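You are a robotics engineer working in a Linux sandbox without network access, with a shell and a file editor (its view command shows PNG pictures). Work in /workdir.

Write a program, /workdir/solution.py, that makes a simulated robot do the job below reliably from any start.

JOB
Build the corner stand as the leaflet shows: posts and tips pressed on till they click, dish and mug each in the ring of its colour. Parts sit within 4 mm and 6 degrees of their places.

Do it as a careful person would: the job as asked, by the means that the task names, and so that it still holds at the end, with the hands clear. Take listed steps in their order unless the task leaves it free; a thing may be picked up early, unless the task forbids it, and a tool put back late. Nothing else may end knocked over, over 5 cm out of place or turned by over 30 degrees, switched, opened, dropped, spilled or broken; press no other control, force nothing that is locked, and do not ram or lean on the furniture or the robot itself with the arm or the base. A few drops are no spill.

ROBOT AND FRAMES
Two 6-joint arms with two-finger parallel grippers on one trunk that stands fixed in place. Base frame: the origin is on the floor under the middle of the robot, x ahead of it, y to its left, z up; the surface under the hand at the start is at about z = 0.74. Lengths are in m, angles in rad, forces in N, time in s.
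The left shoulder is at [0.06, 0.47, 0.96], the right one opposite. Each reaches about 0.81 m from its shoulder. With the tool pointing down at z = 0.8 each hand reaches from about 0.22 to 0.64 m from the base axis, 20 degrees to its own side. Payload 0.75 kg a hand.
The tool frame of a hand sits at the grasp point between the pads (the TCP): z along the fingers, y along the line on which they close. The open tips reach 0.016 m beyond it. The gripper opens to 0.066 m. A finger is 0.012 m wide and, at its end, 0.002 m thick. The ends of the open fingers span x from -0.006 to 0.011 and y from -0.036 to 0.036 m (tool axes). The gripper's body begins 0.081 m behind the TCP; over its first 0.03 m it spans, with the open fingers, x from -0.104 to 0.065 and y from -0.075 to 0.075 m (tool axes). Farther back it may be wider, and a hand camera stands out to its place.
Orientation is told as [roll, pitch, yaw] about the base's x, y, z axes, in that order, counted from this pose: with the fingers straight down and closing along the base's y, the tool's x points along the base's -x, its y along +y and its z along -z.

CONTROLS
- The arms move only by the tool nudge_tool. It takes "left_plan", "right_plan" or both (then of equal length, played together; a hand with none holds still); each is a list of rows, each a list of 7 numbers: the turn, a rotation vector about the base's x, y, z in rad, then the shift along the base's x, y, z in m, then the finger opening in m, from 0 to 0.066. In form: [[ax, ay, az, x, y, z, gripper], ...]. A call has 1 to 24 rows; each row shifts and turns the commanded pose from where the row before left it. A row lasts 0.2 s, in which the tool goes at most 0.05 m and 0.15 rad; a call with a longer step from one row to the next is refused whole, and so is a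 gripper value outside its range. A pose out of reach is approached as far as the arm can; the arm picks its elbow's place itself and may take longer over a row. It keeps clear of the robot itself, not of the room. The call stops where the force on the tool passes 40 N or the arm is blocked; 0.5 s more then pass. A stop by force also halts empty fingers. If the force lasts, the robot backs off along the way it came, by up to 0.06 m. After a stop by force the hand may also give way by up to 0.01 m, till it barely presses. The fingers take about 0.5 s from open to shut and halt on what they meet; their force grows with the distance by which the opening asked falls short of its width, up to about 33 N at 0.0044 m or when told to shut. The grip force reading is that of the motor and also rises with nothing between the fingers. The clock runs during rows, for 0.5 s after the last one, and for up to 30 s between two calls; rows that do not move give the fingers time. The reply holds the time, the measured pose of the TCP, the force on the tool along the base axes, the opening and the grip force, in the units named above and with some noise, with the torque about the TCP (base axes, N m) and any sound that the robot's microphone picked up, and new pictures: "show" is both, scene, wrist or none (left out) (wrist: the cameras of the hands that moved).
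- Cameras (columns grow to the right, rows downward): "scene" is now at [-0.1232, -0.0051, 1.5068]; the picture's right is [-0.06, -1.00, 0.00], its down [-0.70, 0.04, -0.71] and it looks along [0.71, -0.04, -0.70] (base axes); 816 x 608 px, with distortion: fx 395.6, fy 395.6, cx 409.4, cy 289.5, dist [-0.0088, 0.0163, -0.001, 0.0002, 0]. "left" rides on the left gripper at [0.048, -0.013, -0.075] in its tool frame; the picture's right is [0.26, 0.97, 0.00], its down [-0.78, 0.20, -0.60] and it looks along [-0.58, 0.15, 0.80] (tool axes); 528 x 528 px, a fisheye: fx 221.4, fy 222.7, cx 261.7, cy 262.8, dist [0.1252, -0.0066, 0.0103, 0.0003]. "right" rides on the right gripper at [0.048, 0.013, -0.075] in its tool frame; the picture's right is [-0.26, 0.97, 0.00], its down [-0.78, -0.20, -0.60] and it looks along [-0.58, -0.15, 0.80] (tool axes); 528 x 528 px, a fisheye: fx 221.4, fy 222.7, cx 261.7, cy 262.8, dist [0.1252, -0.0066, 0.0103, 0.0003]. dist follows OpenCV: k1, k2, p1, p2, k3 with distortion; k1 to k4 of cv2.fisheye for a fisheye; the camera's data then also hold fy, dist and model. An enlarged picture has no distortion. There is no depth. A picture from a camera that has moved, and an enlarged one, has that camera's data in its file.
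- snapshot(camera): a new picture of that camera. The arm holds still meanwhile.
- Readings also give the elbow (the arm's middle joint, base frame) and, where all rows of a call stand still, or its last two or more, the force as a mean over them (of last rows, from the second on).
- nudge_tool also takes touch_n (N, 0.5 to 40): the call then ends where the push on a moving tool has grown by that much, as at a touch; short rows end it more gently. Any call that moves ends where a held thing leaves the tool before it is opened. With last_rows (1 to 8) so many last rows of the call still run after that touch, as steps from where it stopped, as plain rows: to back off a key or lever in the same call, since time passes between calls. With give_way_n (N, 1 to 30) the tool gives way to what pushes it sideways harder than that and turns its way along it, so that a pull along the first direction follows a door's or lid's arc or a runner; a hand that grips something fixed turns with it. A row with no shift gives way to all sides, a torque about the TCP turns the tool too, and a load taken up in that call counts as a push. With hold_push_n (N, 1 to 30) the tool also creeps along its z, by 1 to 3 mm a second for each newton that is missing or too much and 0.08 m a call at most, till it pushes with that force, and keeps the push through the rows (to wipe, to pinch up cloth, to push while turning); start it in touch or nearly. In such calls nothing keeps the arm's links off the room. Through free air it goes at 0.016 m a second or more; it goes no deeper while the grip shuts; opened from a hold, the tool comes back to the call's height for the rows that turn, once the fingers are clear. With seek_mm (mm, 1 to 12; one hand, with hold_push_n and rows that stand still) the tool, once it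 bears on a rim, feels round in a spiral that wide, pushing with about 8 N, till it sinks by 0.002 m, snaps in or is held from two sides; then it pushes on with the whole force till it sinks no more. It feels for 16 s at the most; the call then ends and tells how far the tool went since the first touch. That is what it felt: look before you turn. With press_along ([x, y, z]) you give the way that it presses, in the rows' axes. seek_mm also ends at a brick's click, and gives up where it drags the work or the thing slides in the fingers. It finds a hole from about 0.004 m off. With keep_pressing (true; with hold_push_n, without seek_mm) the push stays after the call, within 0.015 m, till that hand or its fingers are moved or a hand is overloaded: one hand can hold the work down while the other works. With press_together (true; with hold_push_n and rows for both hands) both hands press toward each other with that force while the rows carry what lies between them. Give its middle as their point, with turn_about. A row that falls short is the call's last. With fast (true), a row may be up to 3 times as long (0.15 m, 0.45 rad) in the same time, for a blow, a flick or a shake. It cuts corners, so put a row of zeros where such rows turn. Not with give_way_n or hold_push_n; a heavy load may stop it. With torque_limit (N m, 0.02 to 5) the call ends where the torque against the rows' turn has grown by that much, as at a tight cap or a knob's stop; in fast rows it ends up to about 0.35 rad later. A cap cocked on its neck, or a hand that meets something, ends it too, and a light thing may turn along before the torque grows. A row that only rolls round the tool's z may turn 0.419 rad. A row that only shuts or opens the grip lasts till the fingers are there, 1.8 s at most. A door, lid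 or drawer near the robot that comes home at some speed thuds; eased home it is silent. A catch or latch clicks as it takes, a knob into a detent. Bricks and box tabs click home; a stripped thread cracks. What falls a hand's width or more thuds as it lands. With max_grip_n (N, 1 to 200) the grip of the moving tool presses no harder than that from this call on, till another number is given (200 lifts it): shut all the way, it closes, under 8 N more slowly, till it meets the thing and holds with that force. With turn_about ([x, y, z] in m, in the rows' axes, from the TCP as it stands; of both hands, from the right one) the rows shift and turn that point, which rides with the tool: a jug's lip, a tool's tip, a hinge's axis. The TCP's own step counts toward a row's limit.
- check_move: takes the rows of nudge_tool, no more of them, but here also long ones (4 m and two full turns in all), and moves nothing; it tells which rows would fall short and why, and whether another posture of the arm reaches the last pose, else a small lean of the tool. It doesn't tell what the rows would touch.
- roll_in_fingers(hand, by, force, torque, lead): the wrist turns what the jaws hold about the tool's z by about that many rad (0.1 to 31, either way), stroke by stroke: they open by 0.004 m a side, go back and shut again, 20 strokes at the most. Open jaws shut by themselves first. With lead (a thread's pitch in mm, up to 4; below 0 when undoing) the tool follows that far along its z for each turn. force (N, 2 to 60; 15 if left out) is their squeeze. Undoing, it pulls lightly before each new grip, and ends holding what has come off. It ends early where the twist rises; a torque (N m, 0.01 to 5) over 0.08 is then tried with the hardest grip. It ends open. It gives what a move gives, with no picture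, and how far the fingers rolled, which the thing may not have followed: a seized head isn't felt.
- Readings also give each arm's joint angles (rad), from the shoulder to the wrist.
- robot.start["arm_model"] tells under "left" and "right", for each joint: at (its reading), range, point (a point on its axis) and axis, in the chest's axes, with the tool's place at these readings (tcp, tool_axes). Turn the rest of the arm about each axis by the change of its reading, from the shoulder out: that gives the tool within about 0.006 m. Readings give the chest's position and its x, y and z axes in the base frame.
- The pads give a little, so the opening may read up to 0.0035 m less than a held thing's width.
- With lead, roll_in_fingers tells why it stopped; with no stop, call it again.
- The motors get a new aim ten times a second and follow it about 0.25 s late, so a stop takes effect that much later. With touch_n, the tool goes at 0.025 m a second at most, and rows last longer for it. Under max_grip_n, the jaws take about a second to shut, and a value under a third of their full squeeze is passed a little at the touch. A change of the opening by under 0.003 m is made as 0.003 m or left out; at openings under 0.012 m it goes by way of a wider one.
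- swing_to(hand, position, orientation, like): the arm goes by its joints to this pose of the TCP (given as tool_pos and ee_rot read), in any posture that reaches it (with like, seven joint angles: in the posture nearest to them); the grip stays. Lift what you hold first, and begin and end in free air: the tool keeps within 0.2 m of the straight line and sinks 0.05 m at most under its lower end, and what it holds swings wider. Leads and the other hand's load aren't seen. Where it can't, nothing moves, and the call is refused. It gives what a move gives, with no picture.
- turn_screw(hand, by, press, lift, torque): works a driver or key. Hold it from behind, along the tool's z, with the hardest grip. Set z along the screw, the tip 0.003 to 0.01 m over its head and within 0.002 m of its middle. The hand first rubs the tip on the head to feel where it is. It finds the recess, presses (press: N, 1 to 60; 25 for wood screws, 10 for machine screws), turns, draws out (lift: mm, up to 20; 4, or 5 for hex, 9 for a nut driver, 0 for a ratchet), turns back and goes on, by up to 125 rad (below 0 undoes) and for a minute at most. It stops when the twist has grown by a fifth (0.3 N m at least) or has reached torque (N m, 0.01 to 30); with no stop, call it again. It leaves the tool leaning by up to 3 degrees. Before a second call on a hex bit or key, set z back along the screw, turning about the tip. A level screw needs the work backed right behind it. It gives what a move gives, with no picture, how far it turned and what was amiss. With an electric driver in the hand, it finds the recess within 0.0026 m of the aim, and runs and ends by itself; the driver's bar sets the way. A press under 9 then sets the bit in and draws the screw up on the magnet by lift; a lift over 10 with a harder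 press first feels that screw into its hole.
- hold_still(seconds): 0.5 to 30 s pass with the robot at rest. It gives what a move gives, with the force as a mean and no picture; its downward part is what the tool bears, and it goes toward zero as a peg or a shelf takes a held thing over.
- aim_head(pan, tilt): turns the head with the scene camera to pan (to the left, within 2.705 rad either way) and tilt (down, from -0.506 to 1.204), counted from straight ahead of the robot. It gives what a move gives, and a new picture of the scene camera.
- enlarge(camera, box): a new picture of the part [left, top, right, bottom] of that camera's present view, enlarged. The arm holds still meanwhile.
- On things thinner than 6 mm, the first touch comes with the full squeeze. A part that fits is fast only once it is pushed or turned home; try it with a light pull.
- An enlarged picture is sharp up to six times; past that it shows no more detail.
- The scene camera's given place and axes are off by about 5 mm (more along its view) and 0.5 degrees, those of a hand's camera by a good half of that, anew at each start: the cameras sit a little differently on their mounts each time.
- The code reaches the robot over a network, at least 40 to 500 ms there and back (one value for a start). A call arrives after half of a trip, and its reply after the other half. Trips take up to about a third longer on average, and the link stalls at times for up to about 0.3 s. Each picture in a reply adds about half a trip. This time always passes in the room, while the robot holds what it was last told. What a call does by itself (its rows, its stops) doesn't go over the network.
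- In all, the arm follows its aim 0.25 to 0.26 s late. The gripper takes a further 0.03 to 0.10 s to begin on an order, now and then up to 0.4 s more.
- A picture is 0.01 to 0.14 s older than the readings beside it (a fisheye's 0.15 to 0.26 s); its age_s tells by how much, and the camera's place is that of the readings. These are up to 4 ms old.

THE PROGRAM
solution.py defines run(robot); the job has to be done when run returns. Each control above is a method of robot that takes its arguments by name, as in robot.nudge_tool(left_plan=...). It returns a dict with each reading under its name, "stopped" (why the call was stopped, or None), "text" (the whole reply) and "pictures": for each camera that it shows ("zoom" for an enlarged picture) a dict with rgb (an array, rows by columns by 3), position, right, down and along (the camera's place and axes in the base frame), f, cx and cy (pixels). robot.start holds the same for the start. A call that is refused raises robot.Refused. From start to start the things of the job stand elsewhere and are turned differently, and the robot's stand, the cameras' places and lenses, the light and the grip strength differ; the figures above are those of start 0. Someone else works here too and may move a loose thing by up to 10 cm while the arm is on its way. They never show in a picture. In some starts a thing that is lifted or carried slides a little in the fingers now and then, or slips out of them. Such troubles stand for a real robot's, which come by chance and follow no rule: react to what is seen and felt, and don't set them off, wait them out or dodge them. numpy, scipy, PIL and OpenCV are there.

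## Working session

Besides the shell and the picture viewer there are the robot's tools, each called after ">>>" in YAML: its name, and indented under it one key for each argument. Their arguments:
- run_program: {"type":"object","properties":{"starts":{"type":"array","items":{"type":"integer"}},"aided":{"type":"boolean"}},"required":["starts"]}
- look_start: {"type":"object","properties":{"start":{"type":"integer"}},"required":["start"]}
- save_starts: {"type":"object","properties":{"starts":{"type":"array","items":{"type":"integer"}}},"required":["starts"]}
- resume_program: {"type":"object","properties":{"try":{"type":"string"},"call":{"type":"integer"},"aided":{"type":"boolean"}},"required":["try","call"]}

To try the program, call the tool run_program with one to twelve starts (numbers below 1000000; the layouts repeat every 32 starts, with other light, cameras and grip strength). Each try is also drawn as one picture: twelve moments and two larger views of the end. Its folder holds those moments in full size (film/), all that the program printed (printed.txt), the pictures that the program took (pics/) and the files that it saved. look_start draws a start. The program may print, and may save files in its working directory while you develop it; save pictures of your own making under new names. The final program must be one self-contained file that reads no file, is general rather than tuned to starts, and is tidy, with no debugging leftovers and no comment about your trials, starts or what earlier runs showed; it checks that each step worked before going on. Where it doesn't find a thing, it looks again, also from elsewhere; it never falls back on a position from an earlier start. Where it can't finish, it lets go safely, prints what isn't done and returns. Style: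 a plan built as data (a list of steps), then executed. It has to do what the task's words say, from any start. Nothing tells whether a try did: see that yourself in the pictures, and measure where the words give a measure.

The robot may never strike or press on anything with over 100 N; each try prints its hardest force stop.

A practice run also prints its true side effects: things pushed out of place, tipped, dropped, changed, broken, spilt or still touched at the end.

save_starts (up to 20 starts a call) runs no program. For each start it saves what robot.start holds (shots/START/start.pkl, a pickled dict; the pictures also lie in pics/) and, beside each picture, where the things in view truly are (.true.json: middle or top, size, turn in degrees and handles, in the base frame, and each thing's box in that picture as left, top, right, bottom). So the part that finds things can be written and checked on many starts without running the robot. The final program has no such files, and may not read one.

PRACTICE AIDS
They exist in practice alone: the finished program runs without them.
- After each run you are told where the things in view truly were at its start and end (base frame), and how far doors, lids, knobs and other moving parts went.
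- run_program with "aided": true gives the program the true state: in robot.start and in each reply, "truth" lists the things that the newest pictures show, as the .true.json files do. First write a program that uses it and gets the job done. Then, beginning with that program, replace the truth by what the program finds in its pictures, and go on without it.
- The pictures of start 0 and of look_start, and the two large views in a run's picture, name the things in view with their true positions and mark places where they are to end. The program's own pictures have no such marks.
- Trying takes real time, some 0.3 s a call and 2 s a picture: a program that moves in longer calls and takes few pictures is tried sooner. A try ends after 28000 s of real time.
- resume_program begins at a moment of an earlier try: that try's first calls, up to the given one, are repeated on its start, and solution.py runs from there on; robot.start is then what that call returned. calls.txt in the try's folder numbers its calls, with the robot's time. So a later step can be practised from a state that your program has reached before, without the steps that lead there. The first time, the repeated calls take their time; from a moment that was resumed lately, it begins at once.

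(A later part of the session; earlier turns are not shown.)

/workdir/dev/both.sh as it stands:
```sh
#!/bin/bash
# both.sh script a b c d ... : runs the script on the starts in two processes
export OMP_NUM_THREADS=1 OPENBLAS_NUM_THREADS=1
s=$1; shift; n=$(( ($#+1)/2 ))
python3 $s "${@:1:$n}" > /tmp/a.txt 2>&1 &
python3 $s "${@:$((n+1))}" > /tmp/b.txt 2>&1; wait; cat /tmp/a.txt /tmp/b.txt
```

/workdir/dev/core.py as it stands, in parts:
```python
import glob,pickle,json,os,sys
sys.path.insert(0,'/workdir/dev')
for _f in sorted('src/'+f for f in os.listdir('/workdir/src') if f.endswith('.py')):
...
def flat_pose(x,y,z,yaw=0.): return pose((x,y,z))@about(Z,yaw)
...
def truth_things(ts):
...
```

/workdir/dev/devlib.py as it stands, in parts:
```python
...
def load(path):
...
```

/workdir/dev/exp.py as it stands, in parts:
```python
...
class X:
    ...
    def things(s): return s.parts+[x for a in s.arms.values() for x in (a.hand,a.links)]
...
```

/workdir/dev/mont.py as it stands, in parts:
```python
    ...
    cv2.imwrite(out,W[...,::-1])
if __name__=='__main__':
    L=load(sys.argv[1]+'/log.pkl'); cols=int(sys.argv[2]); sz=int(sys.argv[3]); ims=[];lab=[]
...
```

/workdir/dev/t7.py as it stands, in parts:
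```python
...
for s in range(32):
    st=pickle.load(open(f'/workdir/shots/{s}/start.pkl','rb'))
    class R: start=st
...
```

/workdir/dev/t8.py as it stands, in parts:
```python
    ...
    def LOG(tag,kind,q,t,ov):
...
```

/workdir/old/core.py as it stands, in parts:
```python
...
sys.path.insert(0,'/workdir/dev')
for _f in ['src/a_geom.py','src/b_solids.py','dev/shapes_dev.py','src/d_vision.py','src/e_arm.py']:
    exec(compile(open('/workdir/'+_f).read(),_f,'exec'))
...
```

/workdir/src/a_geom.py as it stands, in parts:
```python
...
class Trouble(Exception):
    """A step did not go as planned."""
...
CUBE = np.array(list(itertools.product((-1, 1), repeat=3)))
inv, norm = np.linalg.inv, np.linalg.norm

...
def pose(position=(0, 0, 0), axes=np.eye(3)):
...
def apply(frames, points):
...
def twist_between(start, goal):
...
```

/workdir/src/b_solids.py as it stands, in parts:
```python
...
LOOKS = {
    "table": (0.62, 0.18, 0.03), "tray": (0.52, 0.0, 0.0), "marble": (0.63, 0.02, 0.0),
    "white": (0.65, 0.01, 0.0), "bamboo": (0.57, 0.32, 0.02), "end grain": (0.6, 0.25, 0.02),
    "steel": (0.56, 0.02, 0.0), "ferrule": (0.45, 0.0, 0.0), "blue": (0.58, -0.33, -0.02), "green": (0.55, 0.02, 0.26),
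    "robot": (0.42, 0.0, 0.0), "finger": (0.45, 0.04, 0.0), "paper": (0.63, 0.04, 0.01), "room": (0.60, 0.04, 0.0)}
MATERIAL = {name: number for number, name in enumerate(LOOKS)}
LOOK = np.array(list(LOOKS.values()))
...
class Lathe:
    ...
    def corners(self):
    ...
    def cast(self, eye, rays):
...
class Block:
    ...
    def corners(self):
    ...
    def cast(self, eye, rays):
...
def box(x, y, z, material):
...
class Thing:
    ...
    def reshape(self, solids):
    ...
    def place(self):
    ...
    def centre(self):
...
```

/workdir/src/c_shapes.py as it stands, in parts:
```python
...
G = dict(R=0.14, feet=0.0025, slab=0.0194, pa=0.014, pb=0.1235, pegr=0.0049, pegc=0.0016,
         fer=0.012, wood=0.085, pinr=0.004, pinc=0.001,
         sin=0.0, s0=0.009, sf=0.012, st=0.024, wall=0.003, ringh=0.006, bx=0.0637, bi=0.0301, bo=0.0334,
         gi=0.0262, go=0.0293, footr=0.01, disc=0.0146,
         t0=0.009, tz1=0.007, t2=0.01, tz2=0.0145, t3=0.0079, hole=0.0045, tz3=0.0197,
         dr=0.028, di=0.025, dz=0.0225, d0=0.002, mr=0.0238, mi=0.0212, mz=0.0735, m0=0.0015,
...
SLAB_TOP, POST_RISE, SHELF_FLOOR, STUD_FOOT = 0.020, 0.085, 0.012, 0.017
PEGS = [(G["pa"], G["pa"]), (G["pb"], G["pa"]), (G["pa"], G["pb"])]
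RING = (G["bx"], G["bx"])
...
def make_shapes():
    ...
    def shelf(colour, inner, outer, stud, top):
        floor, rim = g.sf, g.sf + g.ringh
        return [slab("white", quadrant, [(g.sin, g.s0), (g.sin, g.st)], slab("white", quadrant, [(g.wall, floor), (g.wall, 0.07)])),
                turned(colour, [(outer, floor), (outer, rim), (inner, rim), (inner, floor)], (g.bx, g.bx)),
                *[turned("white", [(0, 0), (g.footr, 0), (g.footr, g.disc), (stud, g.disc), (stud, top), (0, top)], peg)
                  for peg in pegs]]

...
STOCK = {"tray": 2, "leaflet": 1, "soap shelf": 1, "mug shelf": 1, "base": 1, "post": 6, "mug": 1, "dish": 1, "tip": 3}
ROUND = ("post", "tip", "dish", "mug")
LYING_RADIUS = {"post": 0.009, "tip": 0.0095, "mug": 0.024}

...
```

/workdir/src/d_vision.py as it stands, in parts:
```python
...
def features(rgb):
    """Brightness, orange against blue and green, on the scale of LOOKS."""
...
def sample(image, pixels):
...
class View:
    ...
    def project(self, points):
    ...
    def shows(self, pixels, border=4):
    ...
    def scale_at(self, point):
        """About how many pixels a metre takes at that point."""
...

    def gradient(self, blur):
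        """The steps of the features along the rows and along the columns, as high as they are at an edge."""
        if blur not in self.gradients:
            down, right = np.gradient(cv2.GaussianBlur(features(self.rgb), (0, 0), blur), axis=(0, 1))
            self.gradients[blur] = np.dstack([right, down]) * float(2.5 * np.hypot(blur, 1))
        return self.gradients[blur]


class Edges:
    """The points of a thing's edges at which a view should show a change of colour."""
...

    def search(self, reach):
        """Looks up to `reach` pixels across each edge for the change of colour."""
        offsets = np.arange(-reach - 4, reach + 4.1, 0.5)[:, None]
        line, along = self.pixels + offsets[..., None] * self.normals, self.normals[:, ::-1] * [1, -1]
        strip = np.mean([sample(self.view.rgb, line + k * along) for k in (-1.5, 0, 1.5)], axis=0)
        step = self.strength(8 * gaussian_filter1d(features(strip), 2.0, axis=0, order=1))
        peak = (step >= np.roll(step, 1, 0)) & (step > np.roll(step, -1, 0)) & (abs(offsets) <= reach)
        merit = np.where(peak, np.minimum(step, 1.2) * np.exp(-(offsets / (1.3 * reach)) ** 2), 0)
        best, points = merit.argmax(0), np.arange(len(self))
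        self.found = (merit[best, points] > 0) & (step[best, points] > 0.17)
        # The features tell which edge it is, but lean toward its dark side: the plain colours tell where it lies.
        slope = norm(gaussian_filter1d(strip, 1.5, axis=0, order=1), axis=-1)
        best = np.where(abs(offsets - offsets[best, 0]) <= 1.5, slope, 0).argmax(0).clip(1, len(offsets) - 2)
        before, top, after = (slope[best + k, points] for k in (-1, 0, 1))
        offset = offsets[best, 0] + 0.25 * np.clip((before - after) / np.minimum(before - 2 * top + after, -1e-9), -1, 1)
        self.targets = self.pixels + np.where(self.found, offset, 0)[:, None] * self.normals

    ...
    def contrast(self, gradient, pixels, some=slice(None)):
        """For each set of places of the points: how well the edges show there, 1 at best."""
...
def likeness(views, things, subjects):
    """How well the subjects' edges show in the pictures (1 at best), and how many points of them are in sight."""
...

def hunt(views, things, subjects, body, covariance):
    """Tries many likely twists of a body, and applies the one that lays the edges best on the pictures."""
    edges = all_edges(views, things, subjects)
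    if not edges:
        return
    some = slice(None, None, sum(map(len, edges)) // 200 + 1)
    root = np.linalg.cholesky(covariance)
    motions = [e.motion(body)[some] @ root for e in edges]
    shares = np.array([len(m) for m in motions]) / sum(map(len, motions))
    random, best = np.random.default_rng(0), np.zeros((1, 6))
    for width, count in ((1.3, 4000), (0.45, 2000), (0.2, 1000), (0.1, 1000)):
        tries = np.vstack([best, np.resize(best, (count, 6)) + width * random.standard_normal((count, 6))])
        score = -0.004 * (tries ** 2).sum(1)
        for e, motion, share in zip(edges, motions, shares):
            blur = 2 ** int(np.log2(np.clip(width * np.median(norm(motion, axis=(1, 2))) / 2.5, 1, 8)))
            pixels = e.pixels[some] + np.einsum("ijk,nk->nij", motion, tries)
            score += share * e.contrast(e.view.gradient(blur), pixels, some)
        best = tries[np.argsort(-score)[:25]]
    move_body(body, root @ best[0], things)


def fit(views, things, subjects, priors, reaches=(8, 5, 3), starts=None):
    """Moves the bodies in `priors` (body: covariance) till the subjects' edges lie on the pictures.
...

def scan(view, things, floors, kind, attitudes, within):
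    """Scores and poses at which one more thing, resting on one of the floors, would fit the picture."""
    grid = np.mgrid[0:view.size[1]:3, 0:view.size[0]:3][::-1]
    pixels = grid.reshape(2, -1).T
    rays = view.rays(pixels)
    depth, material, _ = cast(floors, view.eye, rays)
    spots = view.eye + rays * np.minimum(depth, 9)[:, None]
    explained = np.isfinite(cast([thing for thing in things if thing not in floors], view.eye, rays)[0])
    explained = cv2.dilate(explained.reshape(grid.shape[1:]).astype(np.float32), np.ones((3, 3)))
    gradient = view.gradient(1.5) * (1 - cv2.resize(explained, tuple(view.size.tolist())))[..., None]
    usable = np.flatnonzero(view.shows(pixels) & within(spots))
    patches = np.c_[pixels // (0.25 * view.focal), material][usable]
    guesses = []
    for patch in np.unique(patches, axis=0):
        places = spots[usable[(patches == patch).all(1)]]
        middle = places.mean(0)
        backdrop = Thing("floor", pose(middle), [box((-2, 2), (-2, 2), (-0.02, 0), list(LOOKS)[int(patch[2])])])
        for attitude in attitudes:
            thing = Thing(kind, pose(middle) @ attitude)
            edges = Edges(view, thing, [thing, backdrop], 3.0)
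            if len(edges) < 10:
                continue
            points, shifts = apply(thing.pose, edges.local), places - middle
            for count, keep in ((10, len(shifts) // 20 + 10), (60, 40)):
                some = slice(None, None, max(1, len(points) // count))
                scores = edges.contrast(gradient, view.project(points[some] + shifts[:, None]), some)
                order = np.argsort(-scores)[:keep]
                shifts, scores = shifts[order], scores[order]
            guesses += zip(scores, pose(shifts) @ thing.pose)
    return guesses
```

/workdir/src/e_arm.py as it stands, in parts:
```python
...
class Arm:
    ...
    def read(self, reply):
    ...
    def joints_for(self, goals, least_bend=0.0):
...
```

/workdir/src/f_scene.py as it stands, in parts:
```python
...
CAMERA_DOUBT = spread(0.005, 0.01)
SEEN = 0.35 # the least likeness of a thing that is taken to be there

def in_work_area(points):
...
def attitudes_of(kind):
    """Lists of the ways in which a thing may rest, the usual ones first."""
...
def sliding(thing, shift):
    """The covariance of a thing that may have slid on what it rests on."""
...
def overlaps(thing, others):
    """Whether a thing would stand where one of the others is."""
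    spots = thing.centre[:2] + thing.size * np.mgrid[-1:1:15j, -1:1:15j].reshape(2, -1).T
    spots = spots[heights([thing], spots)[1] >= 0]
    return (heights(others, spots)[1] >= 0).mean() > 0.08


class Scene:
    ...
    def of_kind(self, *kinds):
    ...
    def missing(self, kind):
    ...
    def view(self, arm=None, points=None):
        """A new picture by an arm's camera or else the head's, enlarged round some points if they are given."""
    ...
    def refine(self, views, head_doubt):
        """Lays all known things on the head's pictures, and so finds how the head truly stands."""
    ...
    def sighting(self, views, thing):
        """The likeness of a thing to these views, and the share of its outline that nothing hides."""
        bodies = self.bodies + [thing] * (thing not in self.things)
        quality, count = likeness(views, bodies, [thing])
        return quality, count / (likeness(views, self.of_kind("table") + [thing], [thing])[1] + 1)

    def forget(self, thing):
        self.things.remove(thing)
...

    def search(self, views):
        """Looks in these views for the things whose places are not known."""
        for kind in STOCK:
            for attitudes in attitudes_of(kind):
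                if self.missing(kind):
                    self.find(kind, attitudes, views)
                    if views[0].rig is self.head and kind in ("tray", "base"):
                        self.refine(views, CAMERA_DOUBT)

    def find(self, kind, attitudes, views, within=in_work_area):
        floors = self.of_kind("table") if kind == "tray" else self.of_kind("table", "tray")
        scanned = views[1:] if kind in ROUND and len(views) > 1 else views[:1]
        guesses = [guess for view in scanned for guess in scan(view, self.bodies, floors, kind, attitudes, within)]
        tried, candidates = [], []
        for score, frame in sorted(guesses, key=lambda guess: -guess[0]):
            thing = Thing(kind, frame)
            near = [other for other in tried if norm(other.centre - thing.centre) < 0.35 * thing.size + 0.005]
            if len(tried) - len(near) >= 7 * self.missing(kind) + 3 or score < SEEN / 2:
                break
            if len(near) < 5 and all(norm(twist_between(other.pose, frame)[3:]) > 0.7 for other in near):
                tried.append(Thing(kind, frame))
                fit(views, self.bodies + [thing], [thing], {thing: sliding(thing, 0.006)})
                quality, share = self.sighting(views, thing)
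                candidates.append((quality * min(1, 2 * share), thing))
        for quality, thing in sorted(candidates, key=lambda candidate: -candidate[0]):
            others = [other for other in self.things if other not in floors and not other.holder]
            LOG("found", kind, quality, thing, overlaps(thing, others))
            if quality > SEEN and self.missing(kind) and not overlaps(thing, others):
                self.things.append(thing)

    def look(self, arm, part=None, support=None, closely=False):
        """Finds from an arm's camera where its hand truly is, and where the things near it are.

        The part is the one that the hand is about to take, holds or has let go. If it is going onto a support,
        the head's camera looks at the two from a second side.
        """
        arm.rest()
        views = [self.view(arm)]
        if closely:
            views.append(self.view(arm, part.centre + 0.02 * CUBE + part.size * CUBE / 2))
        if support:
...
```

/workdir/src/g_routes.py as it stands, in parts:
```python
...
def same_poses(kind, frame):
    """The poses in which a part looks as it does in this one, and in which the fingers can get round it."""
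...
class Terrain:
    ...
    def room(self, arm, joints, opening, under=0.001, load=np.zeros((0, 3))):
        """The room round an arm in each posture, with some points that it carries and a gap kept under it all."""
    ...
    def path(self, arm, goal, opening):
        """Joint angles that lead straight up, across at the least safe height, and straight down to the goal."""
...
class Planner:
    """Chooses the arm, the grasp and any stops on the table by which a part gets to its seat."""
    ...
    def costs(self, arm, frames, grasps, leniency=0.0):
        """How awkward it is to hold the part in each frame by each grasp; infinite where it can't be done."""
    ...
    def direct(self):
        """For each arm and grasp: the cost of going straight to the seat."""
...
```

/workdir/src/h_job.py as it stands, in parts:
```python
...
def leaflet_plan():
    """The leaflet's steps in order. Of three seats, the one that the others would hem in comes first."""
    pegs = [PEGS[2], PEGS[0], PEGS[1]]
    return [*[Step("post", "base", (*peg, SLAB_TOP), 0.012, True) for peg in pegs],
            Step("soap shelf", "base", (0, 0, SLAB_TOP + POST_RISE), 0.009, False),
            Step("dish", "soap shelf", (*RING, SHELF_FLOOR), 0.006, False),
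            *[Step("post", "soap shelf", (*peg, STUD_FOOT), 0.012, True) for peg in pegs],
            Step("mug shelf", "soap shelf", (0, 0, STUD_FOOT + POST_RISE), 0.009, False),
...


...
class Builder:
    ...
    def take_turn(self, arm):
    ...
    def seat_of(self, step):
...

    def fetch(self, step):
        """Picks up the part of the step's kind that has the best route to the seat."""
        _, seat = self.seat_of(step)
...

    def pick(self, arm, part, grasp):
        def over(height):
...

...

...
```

View /workdir/pics/t.png

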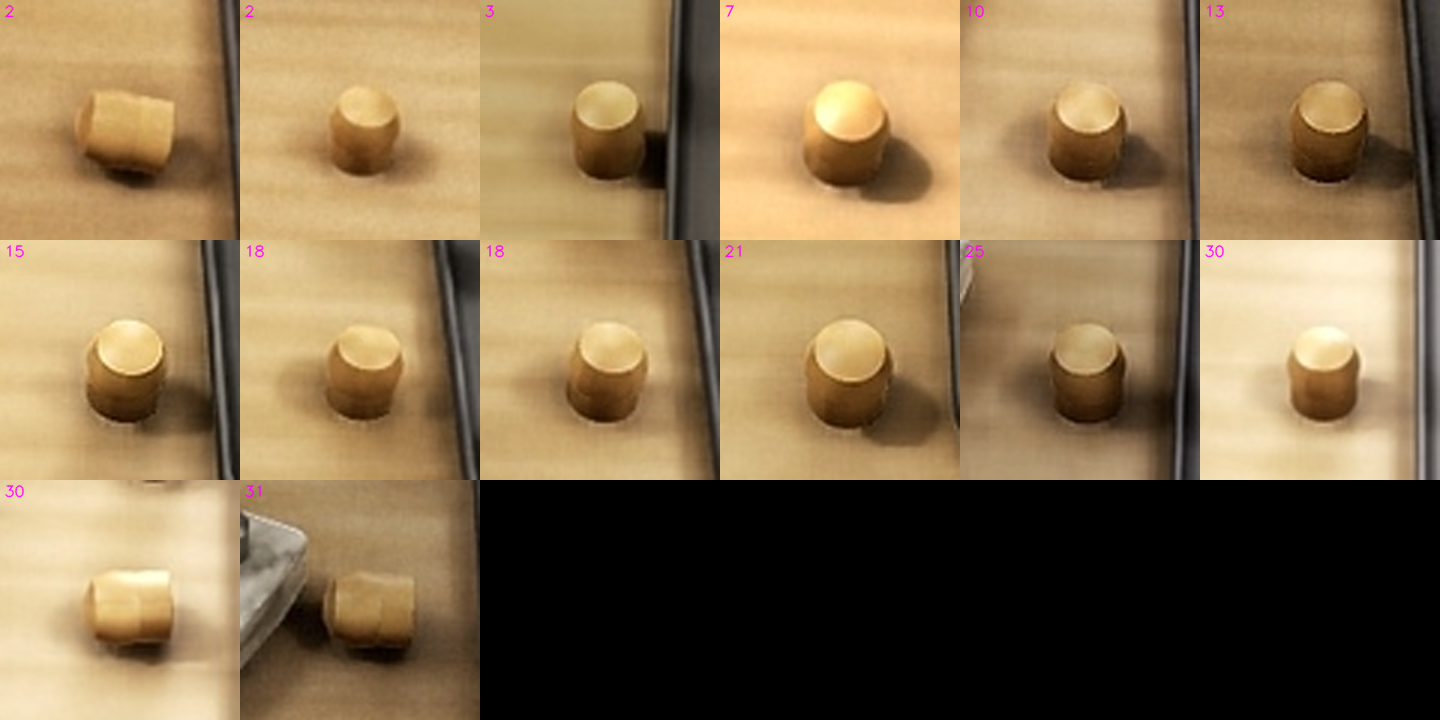

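```bash
cd /workdir; python3 - <<'EOF'
import re
p='src/d_vision.py'; s=open(p).read()
i=s.index('def scan(')
s=s[:i]+'''def scan(view, things, floors, kind, attitudes, within):
    """Scores and poses at which one more thing, resting on one of the floors, would fit the picture."""
    grid = np.mgrid[0:view.size[1]:3, 0:view.size[0]:3][::-1]
    pixels = grid.reshape(2, -1).T
    rays = view.rays(pixels)
    depth, material, _ = cast(floors, view.eye, rays)
    spots = view.eye + rays * np.minimum(depth, 9)[:, None]
    explained = np.isfinite(cast([thing for thing in things if thing not in floors], view.eye, rays)[0])
    explained = cv2.dilate(explained.reshape(grid.shape[1:]).astype(np.float32), np.ones((3, 3)))
    gradient = view.gradient(1.5 if kind in ROUND else 2.5)
    gradient = gradient * (1 - cv2.resize(explained, tuple(view.size.tolist())))[..., None]
    usable = np.flatnonzero(view.shows(pixels) & within(spots))
    patches = np.c_[pixels // (0.25 * view.focal), material][usable]
    guesses = []
    for patch in np.unique(patches, axis=0):
        places = spots[usable[(patches == patch).all(1)]]
        middle, floor = places.mean(0), "table or tray" if kind == "base" else list(LOOKS)[int(patch[2])]
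        backdrop = Thing("floor", pose(middle), [box((-2, 2), (-2, 2), (-0.02, 0), floor)])
        for attitude in attitudes:
            thing = Thing(kind, pose(middle) @ attitude)
            edges = Edges(view, thing, [thing, backdrop], 3.0)
            if len(edges) < 10:
                continue
            points, shifts = apply(thing.pose, edges.local), places - middle
            for count, keep in ((14, len(shifts) // 30 + 10), (60, 25)):
                some = slice(None, None, max(1, len(points) // count))
                scores = edges.contrast(gradient, view.project(points[some] + shifts[:, None]), some)
                order = np.argsort(-scores)[:keep]
                shifts, scores = shifts[order], scores[order]
            guesses += zip(scores, pose(shifts) @ thing.pose)
    return guesses


def colouring(view, things, thing):
    """The share of a thing's coloured surface at which a view shows about that colour."""
    pixels = view.project(thing.centre) + thing.size * view.scale_at(thing.centre) * DISC
    pixels = pixels[view.shows(pixels)]
    _, material, owner = cast(things, view.eye, view.rays(pixels))
    hues = LOOK[material, 1:]
    coloured = (owner == things.index(thing)) & (norm(hues, axis=1) > 0.2)
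    shown = (features(sample(view.rgb, pixels))[:, 1:] * hues).sum(1) > 0.35 * (hues ** 2).sum(1)
    return ((shown & coloured).sum() + 1) / (coloured.sum() + 1)
'''
open(p,'w').write(s)

p='src/a_geom.py'; s=open(p).read()
s=s.replace("inv, norm =","DISC = np.mgrid[-1:1:21j, -1:1:21j].reshape(2, -1).T\ninv, norm =")
open(p,'w').write(s)
p='src/b_solids.py'; s=open(p).read()
s=s.replace('"room": (0.60, 0.04, 0.0)}','"room": (0.60, 0.04, 0.0),\n    "table or tray": (0.57, 0.09, 0.015)}')
open(p,'w').write(s)

p='src/f_scene.py'; s=open(p).read()
i=s.index('    def search('); j=s.index('    def look(')
s=s[:i]+'''    def search(self, views):
        """Looks in these views for the things whose places are not known."""
        for kinds in LOOK_ALIKES:
            for attitudes in attitudes_of(kinds[0]):
                if any(map(self.missing, kinds)):
                    self.find(kinds, attitudes, views)
                    if views[0].rig is self.head and kinds[0] in ("tray", "base"):
                        self.refine(views, CAMERA_DOUBT)

    def guesses(self, kind, attitudes, views, count):
        """The poses at which a quick scan of the views finds the outline of a kind of thing best."""
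        floors = self.of_kind("table") if kind == "tray" else self.of_kind("table", "tray")
        scanned = views[1:] if kind in ROUND and len(views) > 1 else views[:1]
        guesses = [guess for view in scanned for guess in scan(view, self.bodies, floors, kind, attitudes, in_work_area)]
        chosen, places = [], 0
        for score, frame in sorted(guesses, key=lambda guess: -guess[0]):
            thing = Thing(kind, frame)
            near = [other for other in chosen if norm(other.centre - thing.centre) < 0.35 * thing.size + 0.005]
            if places == count or score < SEEN / 2:
                break
            if (len(near) < 4 and all(norm(twist_between(other.pose, frame)[3:]) > 0.7 for other in near)
                    and (kind == "leaflet" or in_work_area(apply(frame, thing.solids[0].corners())).all())):
                chosen.append(thing)
                places += not near
        return [thing.pose for thing in chosen]

    def find(self, kinds, attitudes, views):
        """Adds the best matches in these views for the missing things of some kinds that have the same outline."""
        candidates, close_ups = [], []
        for frame in self.guesses(kinds[0], attitudes, views, 2 * sum(map(self.missing, kinds)) + 4):
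            for thing in (Thing(kind, frame) for kind in kinds if self.missing(kind)):
                shown = views
                if thing.kind == "tip" and views[0].rig is self.head and self.arms:
                    if not any(view.shows(view.project(thing.centre), 60) for view in close_ups):
                        close_ups.append(self.view(points=thing.centre[None]))
                    shown = [view for view in close_ups if view.shows(view.project(thing.centre), 60)][:1]
                hunt(shown, self.bodies + [thing], [thing], thing, sliding(thing, 0.002 + 0.06 * thing.size), 0.25)
                fit(shown, self.bodies + [thing], [thing], {thing: sliding(thing, 0.004)}, (5, 3))
                quality, share = self.sighting(shown, thing)
                candidates.append((quality * min(1, 2 * share), thing))
        for quality, thing in sorted(candidates, key=lambda candidate: -candidate[0]):
            others = self.of_kind("tray") if thing.kind == "tray" else self.of_kind(*PARTS, "leaflet")
            LOG("found", thing.kind, quality, thing, overlaps(thing, others))
            if quality > SEEN and self.missing(thing.kind) and not overlaps(thing, others):
                self.things.append(thing)

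'''+s[j:]
s=s.replace('''        quality, count = likeness(views, bodies, [thing])
        return quality, count /''','''        quality, count = likeness(views, bodies, [thing])
        if thing.kind in ROUND:
            quality *= colouring(max(views, key=lambda view: view.detail(thing.centre)), bodies, thing)
        return quality, count /''')
s=s.replace('''SEEN = 0.35 # the least''','''LOOK_ALIKES = [("tray",), ("leaflet",), ("base", "soap shelf", "mug shelf"), ("post",), ("mug",), ("dish",), ("tip",)]
SEEN = 0.35  # the least''')
s=s.replace("thing.size * np.mgrid[-1:1:15j, -1:1:15j].reshape(2, -1).T","thing.size * DISC")
open(p,'w').write(s)
p='src/d_vision.py'; s=open(p).read()
s=s.replace('''    def gradient(self, blur):''','''    def detail(self, point):
        """The same, but nothing where the point is not in the picture."""
        return self.scale_at(point) * self.shows(self.project(point), 15)

    def gradient(self, blur):''')
s=s.replace("def hunt(views, things, subjects, body, covariance):","def hunt(views, things, subjects, body, covariance, effort=1.0):")
s=s.replace("for width, count in ((1.3, 4000), (0.45, 2000), (0.2, 1000), (0.1, 1000)):\n","for width, count in zip((1.3, 0.45, 0.2, 0.1), (effort * np.array([4000, 2000, 1000, 1000])).astype(int)):\n")
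open(p,'w').write(s)
p='src/c_shapes.py'; s=open(p).read()
s=s.replace('ROUND = ("post", "tip", "dish", "mug")','ROUND = ("post", "tip", "dish", "mug")\nPARTS = ("base", "soap shelf", "mug shelf", *ROUND)')
open(p,'w').write(s)
EOF
sed -i 's/d<0.025/d<0.035/; s/d>0.025/d>0.035/' dev/t8.py
dev/both.sh dev/t8.py 2 3 4 7 10 13 15 18 21 25 30 31
```

```text
2 33s tray 0.69 0.64 | leaflet 0.87 0.57 | soap shelf 0.94 X0.24 (0.56a) | mug shelf 0.92 X0.25 (0.47a) | base 0.87 X0.23 (0.22a) | post 0.67 0.66 0.63 0.62 0.62 0.59 X0.14 | mug 0.58 | dish 0.70 X0.00 | tip 0.74 0.73 0.51a X0.37 (0.49a)
3 36s tray X0.77 0.54 | leaflet 0.88 0.50 | mug shelf 0.92 X0.21 (0.55a) | base 0.91 X0.22 (0.23a) | soap shelf 0.91 X0.19 (0.56a) | post 0.66 0.60 0.59 0.55 0.48 0.45 X0.13 | mug 0.65 | dish 0.78 X0.00 | tip 0.78 0.77 0.74 X0.14 (0.61a)
4 38s tray X0.78 X0.44 | leaflet 0.62 0.53 | mug shelf 0.88 X0.28 (0.51a) | base 0.86 X0.31 (0.34a) | soap shelf 0.81 X0.26 (0.51a) | post 0.65 0.55 0.54 0.47 0.42 0.42 0.42 | mug 0.77 X0.08 | dish 0.87 X0.00 | tip 0.81 0.79 0.64 0.40a (0.54a)
7 27s tray 0.84 0.64 | leaflet 0.96 0.48 | base 0.88 X0.22 | soap shelf 0.85 X0.19 (0.44a) | mug shelf 0.85 X0.22 | post 0.70 0.69 0.69 0.67 0.65 0.64 X0.12 | mug 0.58 | dish 0.71 X0.00 | tip 0.73 0.68 0.52 X0.08 (0.54a)
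10 31s tray 0.82 0.82 | leaflet 0.87 0.46 | soap shelf 0.97 X0.20 (0.60a) | mug shelf 0.95 X0.25 (0.56a) | base 0.94 X0.17 (0.26a) | post 0.70 0.69 0.67 0.63 0.62 0.57 X0.11 | mug 0.74 X0.09 | dish 0.77 X0.00 | tip 0.85 0.83 0.67 0.32a (0.68a)
13 30s tray 0.73 0.66 X0.19 | leaflet 0.97 0.50 | soap shelf 0.98 X0.26 (0.60a) | mug shelf 0.97 X0.27 (0.57a) | base 0.91 X0.21 (0.22a) | post 0.68 0.68 0.68 0.67 0.66 0.64 X0.11 | mug 0.79 X0.06 | dish 0.65 X0.00 | tip 0.81 0.75 0.73 0.33a (0.60a)
15 28s tray 0.48 0.44 | leaflet 0.76 0.52 | soap shelf 0.97 X0.22 (0.58a) | mug shelf 0.92 X0.18 (0.49a) | base 0.87 X0.17 (0.35a) | post 0.64 0.56 0.55 0.55 0.54 0.54 X0.24 | mug 0.76 X0.04 | dish 0.78 X0.00 | tip 0.72 0.64 0.53 X0.13 (0.55a)
18 31s tray 0.76 0.64 | leaflet 0.81 0.50 | soap shelf 0.92 X0.25 (0.57a) | mug shelf 0.91 X0.26 (0.47a) | base 0.89 X0.15 (0.35a) | post 0.70 0.69 0.65 0.65 0.61 0.54 X0.04 | mug 0.77 X0.12 | dish 0.76 X0.00 | tip 0.80 0.69 0.60 X0.34 (0.57a)
21 30s tray 0.78 0.58 | leaflet 0.85 0.46 | soap shelf 0.92 X0.19 (0.56a) | mug shelf 0.91 X0.22 (0.46a) | base 0.87 X0.20 (0.31a) | post 0.66 0.63 0.55 0.55 0.52 0.49 X0.16 | mug 0.77 X0.03 | dish 0.81 X0.00 | tip 0.80 0.69 0.66 X0.21 (0.51a)
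25 31s tray X0.81 0.75 | leaflet 0.65 0.47 | soap shelf 0.97 X0.09 (0.57a) | mug shelf 0.94 X0.21 (0.52a) | base 0.93 X0.18 (0.38a) | post 0.65 0.62 0.58 0.53 0.47 0.45 X0.14 | mug 0.77 X0.21 | dish 0.80 X0.00 | tip 0.77 0.77 0.75 X0.47 (0.50a)
30 33s tray X0.82 0.61 | leaflet 0.81 0.58 | mug shelf 0.94 X0.20 (0.53a) | soap shelf 0.93 X0.19 (0.57a) | base 0.87 X0.18 (0.24a) | post 0.61 0.61 0.60 0.59 0.49 0.45 X0.13 | mug 0.82 X0.07 | dish 0.64 X0.00 | tip 0.72 0.63 0.50a 0.20a (0.52a)
31 31s tray 0.81 0.74 | leaflet 0.84 0.47 | soap shelf 0.96 X0.26 (0.51a) | mug shelf 0.95 X0.28 (0.50a) | base 0.92 X0.14 (0.35a) | post 0.69 0.69 0.65 0.62 0.55 0.52 X0.05 | mug 0.81 X0.21 | dish 0.56 X0.00 | tip 0.85 0.80 0.34a X0.29 (0.53a)
```

```bash
cd /workdir; python3 - <<'EOF'
p='src/h_job.py'; s=open(p).read()
s=s.replace('''    """The leaflet's steps in order. Of three seats, the one that the others would hem in comes first."""
    pegs = [PEGS[2], PEGS[0], PEGS[1]]
''','''    """The leaflet's steps in order."""
''').replace('for peg in pegs]','for peg in PEGS]')
i=s.index('    def fetch('); j=s.index('    def pick(')
s=s[:i]+'''    def route(self, step):
        """The cost, arm, grasp and part of the best route to a step's seat; parts that hem in the dish go first."""
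        _, seat = self.seat_of(step)
        loose = [part for part in self.scene.of_kind(step.part) if not part.holder]
        loose = [part for part in loose if norm(part.place - seat[:3, 3]) < 0.02] or loose
        if not loose:
            raise Trouble(f"no loose {step.part} is to be seen")
        dishes = [dish for dish in self.scene.of_kind("dish") if not dish.holder]
        planners = [Planner(self.scene, part, seat) for part in loose]
        routes = [(*planner.pick(by_relays=False), planner.part) for planner in planners]
        if min(cost for cost, *_ in routes) > RELAY_COST + 3:
            routes = [(*planner.pick(by_relays=True), planner.part) for planner in planners]
        return min(routes, key=lambda route: route[0] + sum(25 * norm(route[-1].place - dish.place) for dish in dishes))

    def fetch(self, step):
        cost, arm, grasp, part = self.route(step)
        if not np.isfinite(cost):
            raise Trouble(f"no arm can take a {step.part} to its seat")
        LOG("route", step, cost, arm, grasp, part)
        self.take_turn(arm)
        self.pick(arm, part, grasp)
        return arm

'''+s[j:]
open(p,'w').write(s)
p='src/c_shapes.py'; s=open(p).read()
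s=s.replace('PEGS = [(G["pa"], G["pa"]), (G["pb"], G["pa"]), (G["pa"], G["pb"])]','PEGS = [(G["pa"], G["pa"]), (G["pa"], G["pb"]), (G["pb"], G["pa"])]')
open(p,'w').write(s)
EOF
cat > dev/t10.py <<'EOF'
# offline: routes for all layouts from the truth
import sys,time; sys.path.insert(0,'/workdir/dev')
from core import *
import json
def all_truth(s):
    seen=[]
    for cam in('scene','left','right'):
        for t in json.load(open(f'/workdir/shots/{s}/pics/000_{cam}.true.json'))['things']:
            if not any(u['name']==t['name'] and u['centre']==t['centre'] for u in seen): seen.append(t)
    return seen
def setup(s):
    class R: start=pickle.load(open(f'/workdir/shots/{s}/start.pkl','rb'))
    b=Builder(R); sc=b.scene; sc.things=truth_things(all_truth(s)); base,=sc.of_kind('base')
    if not sc.of_kind('leaflet'): sc.things.append(Thing('leaflet',flat_pose(base.centre[0]+0.2,base.centre[1],0.74)))
    if len(sc.of_kind('tray'))<2:
        P=np.mean([p.place for p in sc.of_kind('post')],0); S=np.mean([p.centre for p in sc.of_kind('soap shelf','mug shelf')],0)
        for c in (P,S):
            if all(norm(t.place[:2]-c[:2])>0.1 for t in sc.of_kind('tray')): sc.things.append(Thing('tray',flat_pose(c[0],c[1],0.74)))
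    return b,sc,base
if __name__=='__main__':
  for s in map(int,sys.argv[1:]):
    b,sc,base=setup(s)
    out=[]; t0=time.time()
    for step in leaflet_plan():
        try: support,seat=b.seat_of(step)
        except Trouble: out.append('??'); break
        legs=''
        for leg in range(4):
            try: cost,arm,grasp,part=b.route(step)
            except Trouble: legs+='?'; break
            pl=Planner(sc,part,seat)
            if not np.isfinite(cost):
                legs+='FAIL[pick %s place %s]'%(['%.0f'%pl.costs(a,same_poses(part.kind,part.pose),pl.grasps).min() for a in b.arms],['%.0f'%pl.direct[a].min() for a in b.arms]); part.pose=seat; part.holder=support; break
            arm.hand.pose=part.pose@grasp; frame,seated=pl.place(arm)
            legs+='%s%.1f/%.0f'%(arm.name[0].upper(),np.arccos(-grasp[2,2]),cost); part.pose=frame
            if seated: part.holder=support; break
            legs+='>'
        out.append(legs)
    print(s,'y%.2f'%(base.centre[1]),' '.join(out).replace("'",''),flush=True)
EOF
dev/both.sh dev/t10.py 3 5 6 15 16 17 24 27 30 31 2 4
```

```text
3 y0.20 L0.4/1 L0.3/0 L0.7/2 L0.0/0 L0.7/2 L0.5/0 L0.6/1 L0.8/3 L0.1/0 L0.2/0 L0.5/0 R0.6/7>L0.1/0 FAIL[pick [inf, inf] place [0, inf]]
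5 y0.14 L0.7/2 L0.5/0 L0.9/3 L0.1/0 FAIL[pick [inf, inf] place [0, 1]] L0.6/1 R0.8/2 R0.9/3 L0.1/0 L0.2/0 R0.9/3 R0.6/7>L0.1/0 R1.0/3
6 y0.18 L0.4/1 L0.3/0 L0.7/2 L0.1/0 FAIL[pick [inf, inf] place [0, inf]] L0.5/0 L0.6/1 L0.9/4 L0.1/0 L0.3/0 L0.4/0 L0.6/1 L0.9/4
15 y0.01 R0.9/4 R0.7/2 R0.5/1 L0.2/2 R0.7/2 R1.0/3 R0.8/2 R0.6/1 L0.5/1 L0.5/1 R0.9/2 R0.7/1 R0.8/1
16 y0.08 L0.7/2 R0.7/2 R0.8/4 L0.0/1 R0.8/3 L0.9/4 R0.8/1 R0.9/3 L0.3/0 L0.5/1 R0.8/2 R0.8/8>L0.3/0 R1.0/3
17 y0.08 L0.7/2 R0.6/1 R0.9/4 L0.0/0 FAIL[pick [inf, inf] place [0, 1]] L0.9/4 R0.7/1 R1.0/3 L0.2/0 L0.5/1 R0.8/1 R0.5/7>L0.3/0 R1.0/3
24 y0.10 L0.5/1 L0.7/2 R0.7/3 L0.0/0 FAIL[pick [inf, inf] place [0, 1]] L0.7/2 R0.9/2 R0.9/2 L0.2/0 L0.4/0 L0.7/1 L0.6/2 R1.0/3
27 y0.12 L0.7/2 L0.5/0 L0.6/1 L0.1/0 FAIL[pick [inf, inf] place [0, 1]] L0.8/2 R0.9/2 R0.9/2 L0.1/0 L0.4/0 L0.6/1 R0.9/3 R1.0/3
30 y0.15 L0.6/1 L0.7/2 L0.8/2 L0.0/0 FAIL[pick [inf, inf] place [0, 3]] L0.9/4 R1.0/3 R0.3/5>L0.3/0 L0.2/0 L0.4/0 R0.6/7>L0.5/0 R2.2/10>L1.0/2 R1.3/6
31 y0.07 R0.8/3 R0.4/0 R0.7/2 L0.1/0 R0.7/2 L0.6/1 R0.4/1 R0.8/2 L0.1/0 L0.5/1 L0.6/1 FAIL[pick [inf, inf] place [0, 1]] R0.8/1
2 y-0.01 R0.7/2 R0.3/0 R0.4/1 L0.1/1 R0.4/1 R0.8/1 R0.4/1 R0.5/1 L0.3/1 R0.8/2 R0.5/1 R1.7/9>R0.9/1 R0.6/1
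4 y0.19 L0.4/1 L0.3/0 L0.7/2 L0.0/0 L0.7/2 L0.5/0 L0.6/1 L0.8/3 L0.1/0 L0.2/0 L0.3/1 L0.6/2 R0.4/5>L0.4/0
```

```bash
cd /workdir; python3 - <<'EOF'
import sys; sys.argv=['x']; sys.path.insert(0,'dev')
from t10 import *
for s in range(32):
    b,sc,base=setup(s); f=lambda k:[t.place[:2].round(2).tolist() for t in sc.of_kind(k)]
    if any(t.place[0]>0.64 for t in sc.of_kind('mug','dish')): print(s,'mug',f('mug'),'dish',f('dish'),'leaflet',f('leaflet'))
b,sc,base=setup(3); mug,=sc.of_kind('mug'); arm=b.arms[1]
sc.things=[t for t in sc.things if t.kind not in('post','dish','tip')]
pl=Planner(sc,mug,mug.pose); F=same_poses('mug',mug.pose); tools=(F[:,None]@pl.grasps).reshape(-1,4,4); tools=tools[tools[:,2,2]<0.1]
J=arm.joints_for(tools); ok=((J>JOINT_LOW)&(J<JOINT_HIGH)).all(1); room=pl.terrain.room(arm,J[ok],0.066)
for t,j,r in zip(tools[ok],J[ok],room): print('lean %.1f head %.0f'%(np.arccos(-t[2,2]),np.degrees(np.arctan2(t[1,2],t[0,2]))),j.round(2),'%.3f'%r)
EOF
```

```text
0 mug [[0.67, -0.29]] dish [[0.55, -0.21]] leaflet [[0.64, -0.01]]
1 mug [[0.54, -0.18]] dish [[0.64, -0.24]] leaflet [[0.62, 0.1]]
2 mug [[0.66, -0.34]] dish [[0.55, -0.27]] leaflet [[0.65, -0.01]]
3 mug [[0.7, -0.08]] dish [[0.56, -0.02]] leaflet [[0.62, 0.2]]
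7 mug [[0.72, -0.26]] dish [[0.54, -0.24]] leaflet [[0.63, 0.02]]
8 mug [[0.68, -0.28]] dish [[0.56, -0.17]] leaflet [[0.62, 0.05]]
9 mug [[0.68, -0.21]] dish [[0.58, -0.15]] leaflet [[0.64, 0.1]]
12 mug [[0.54, -0.23]] dish [[0.69, -0.23]] leaflet [[0.66, 0.09]]
16 mug [[0.73, -0.21]] dish [[0.61, -0.12]] leaflet [[0.7, 0.08]]
19 mug [[0.55, -0.12]] dish [[0.66, -0.14]] leaflet [[0.66, 0.18]]
20 mug [[0.71, -0.17]] dish [[0.61, -0.06]] leaflet [[0.7, 0.16]]
22 mug [[0.67, -0.22]] dish [[0.56, -0.12]] leaflet [[0.64, 0.09]]
23 mug [[0.7, -0.17]] dish [[0.55, -0.13]] leaflet [[0.61, 0.08]]
26 mug [[0.74, -0.18]] dish [[0.6, -0.17]] leaflet [[0.7, 0.08]]
28 mug [[0.54, -0.21]] dish [[0.71, -0.24]] leaflet [[0.64, 0.07]]
31 mug [[0.56, -0.2]] dish [[0.68, -0.22]] leaflet [[0.62, 0.07]]
```

```bash
cd /workdir; python3 - <<'EOF'
import sys; sys.argv=['x']; sys.path.insert(0,'dev')
from t10 import *
b,sc,base=setup(3); st=b.robot.start; m=st['arm_model']['right']; a=b.arms[1]
print(np.array(m['at']),np.array(m['range']).T,a.joints, a.linkage.upper,a.linkage.fore,a.linkage.hand,a.linkage.shoulder)
for s in range(32):
    b,sc,base=setup(s); a=b.arms[1]
    print(s,[round(float(norm((t.place-a.linkage.shoulder)[:2])),3) for t in sc.of_kind('mug','dish')],end='; ')
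EOF
```

```text
[-0.6285  0.0316  0.      1.604  -0.0002  1.5343 -0.6274] [[-3.0543 -1.8151  0.      0.0349 -3.0543 -1.8326 -3.0543]
 [ 3.0543  1.2217  0.      3.1067  3.0543  2.1991  3.0543]] [-0.6288 -1.343   1.408  -0.0005  1.5338 -0.6266] 0.30588559953028194 0.30002199919339245 0.19977795173642157 [ 0.06   -0.4698  0.96  ]
0 [0.55, 0.634]; 1 [0.628, 0.561]; 2 [0.524, 0.614]; 3 [0.677, 0.751]; 4 [0.677, 0.623]; 5 [0.645, 0.573]; 6 [0.689, 0.595]; 7 [0.535, 0.692]; 8 [0.587, 0.643]; 9 [0.615, 0.666]; 10 [0.611, 0.579]; 11 [0.608, 0.594]; 12 [0.679, 0.537]; 13 [0.587, 0.548]; 14 [0.587, 0.533]; 15 [0.631, 0.577]; 16 [0.656, 0.718]; 17 [0.647, 0.606]; 18 [0.608, 0.572]; 19 [0.681, 0.605]; 20 [0.687, 0.714]; 21 [0.614, 0.557]; 22 [0.615, 0.658]; 23 [0.602, 0.706]; 24 [0.678, 0.645]; 25 [0.677, 0.632]; 26 [0.616, 0.734]; 27 [0.638, 0.595]; 28 [0.689, 0.544]; 29 [0.615, 0.566]; 30 [0.658, 0.637]; 31 [0.662, 0.57]; 
```

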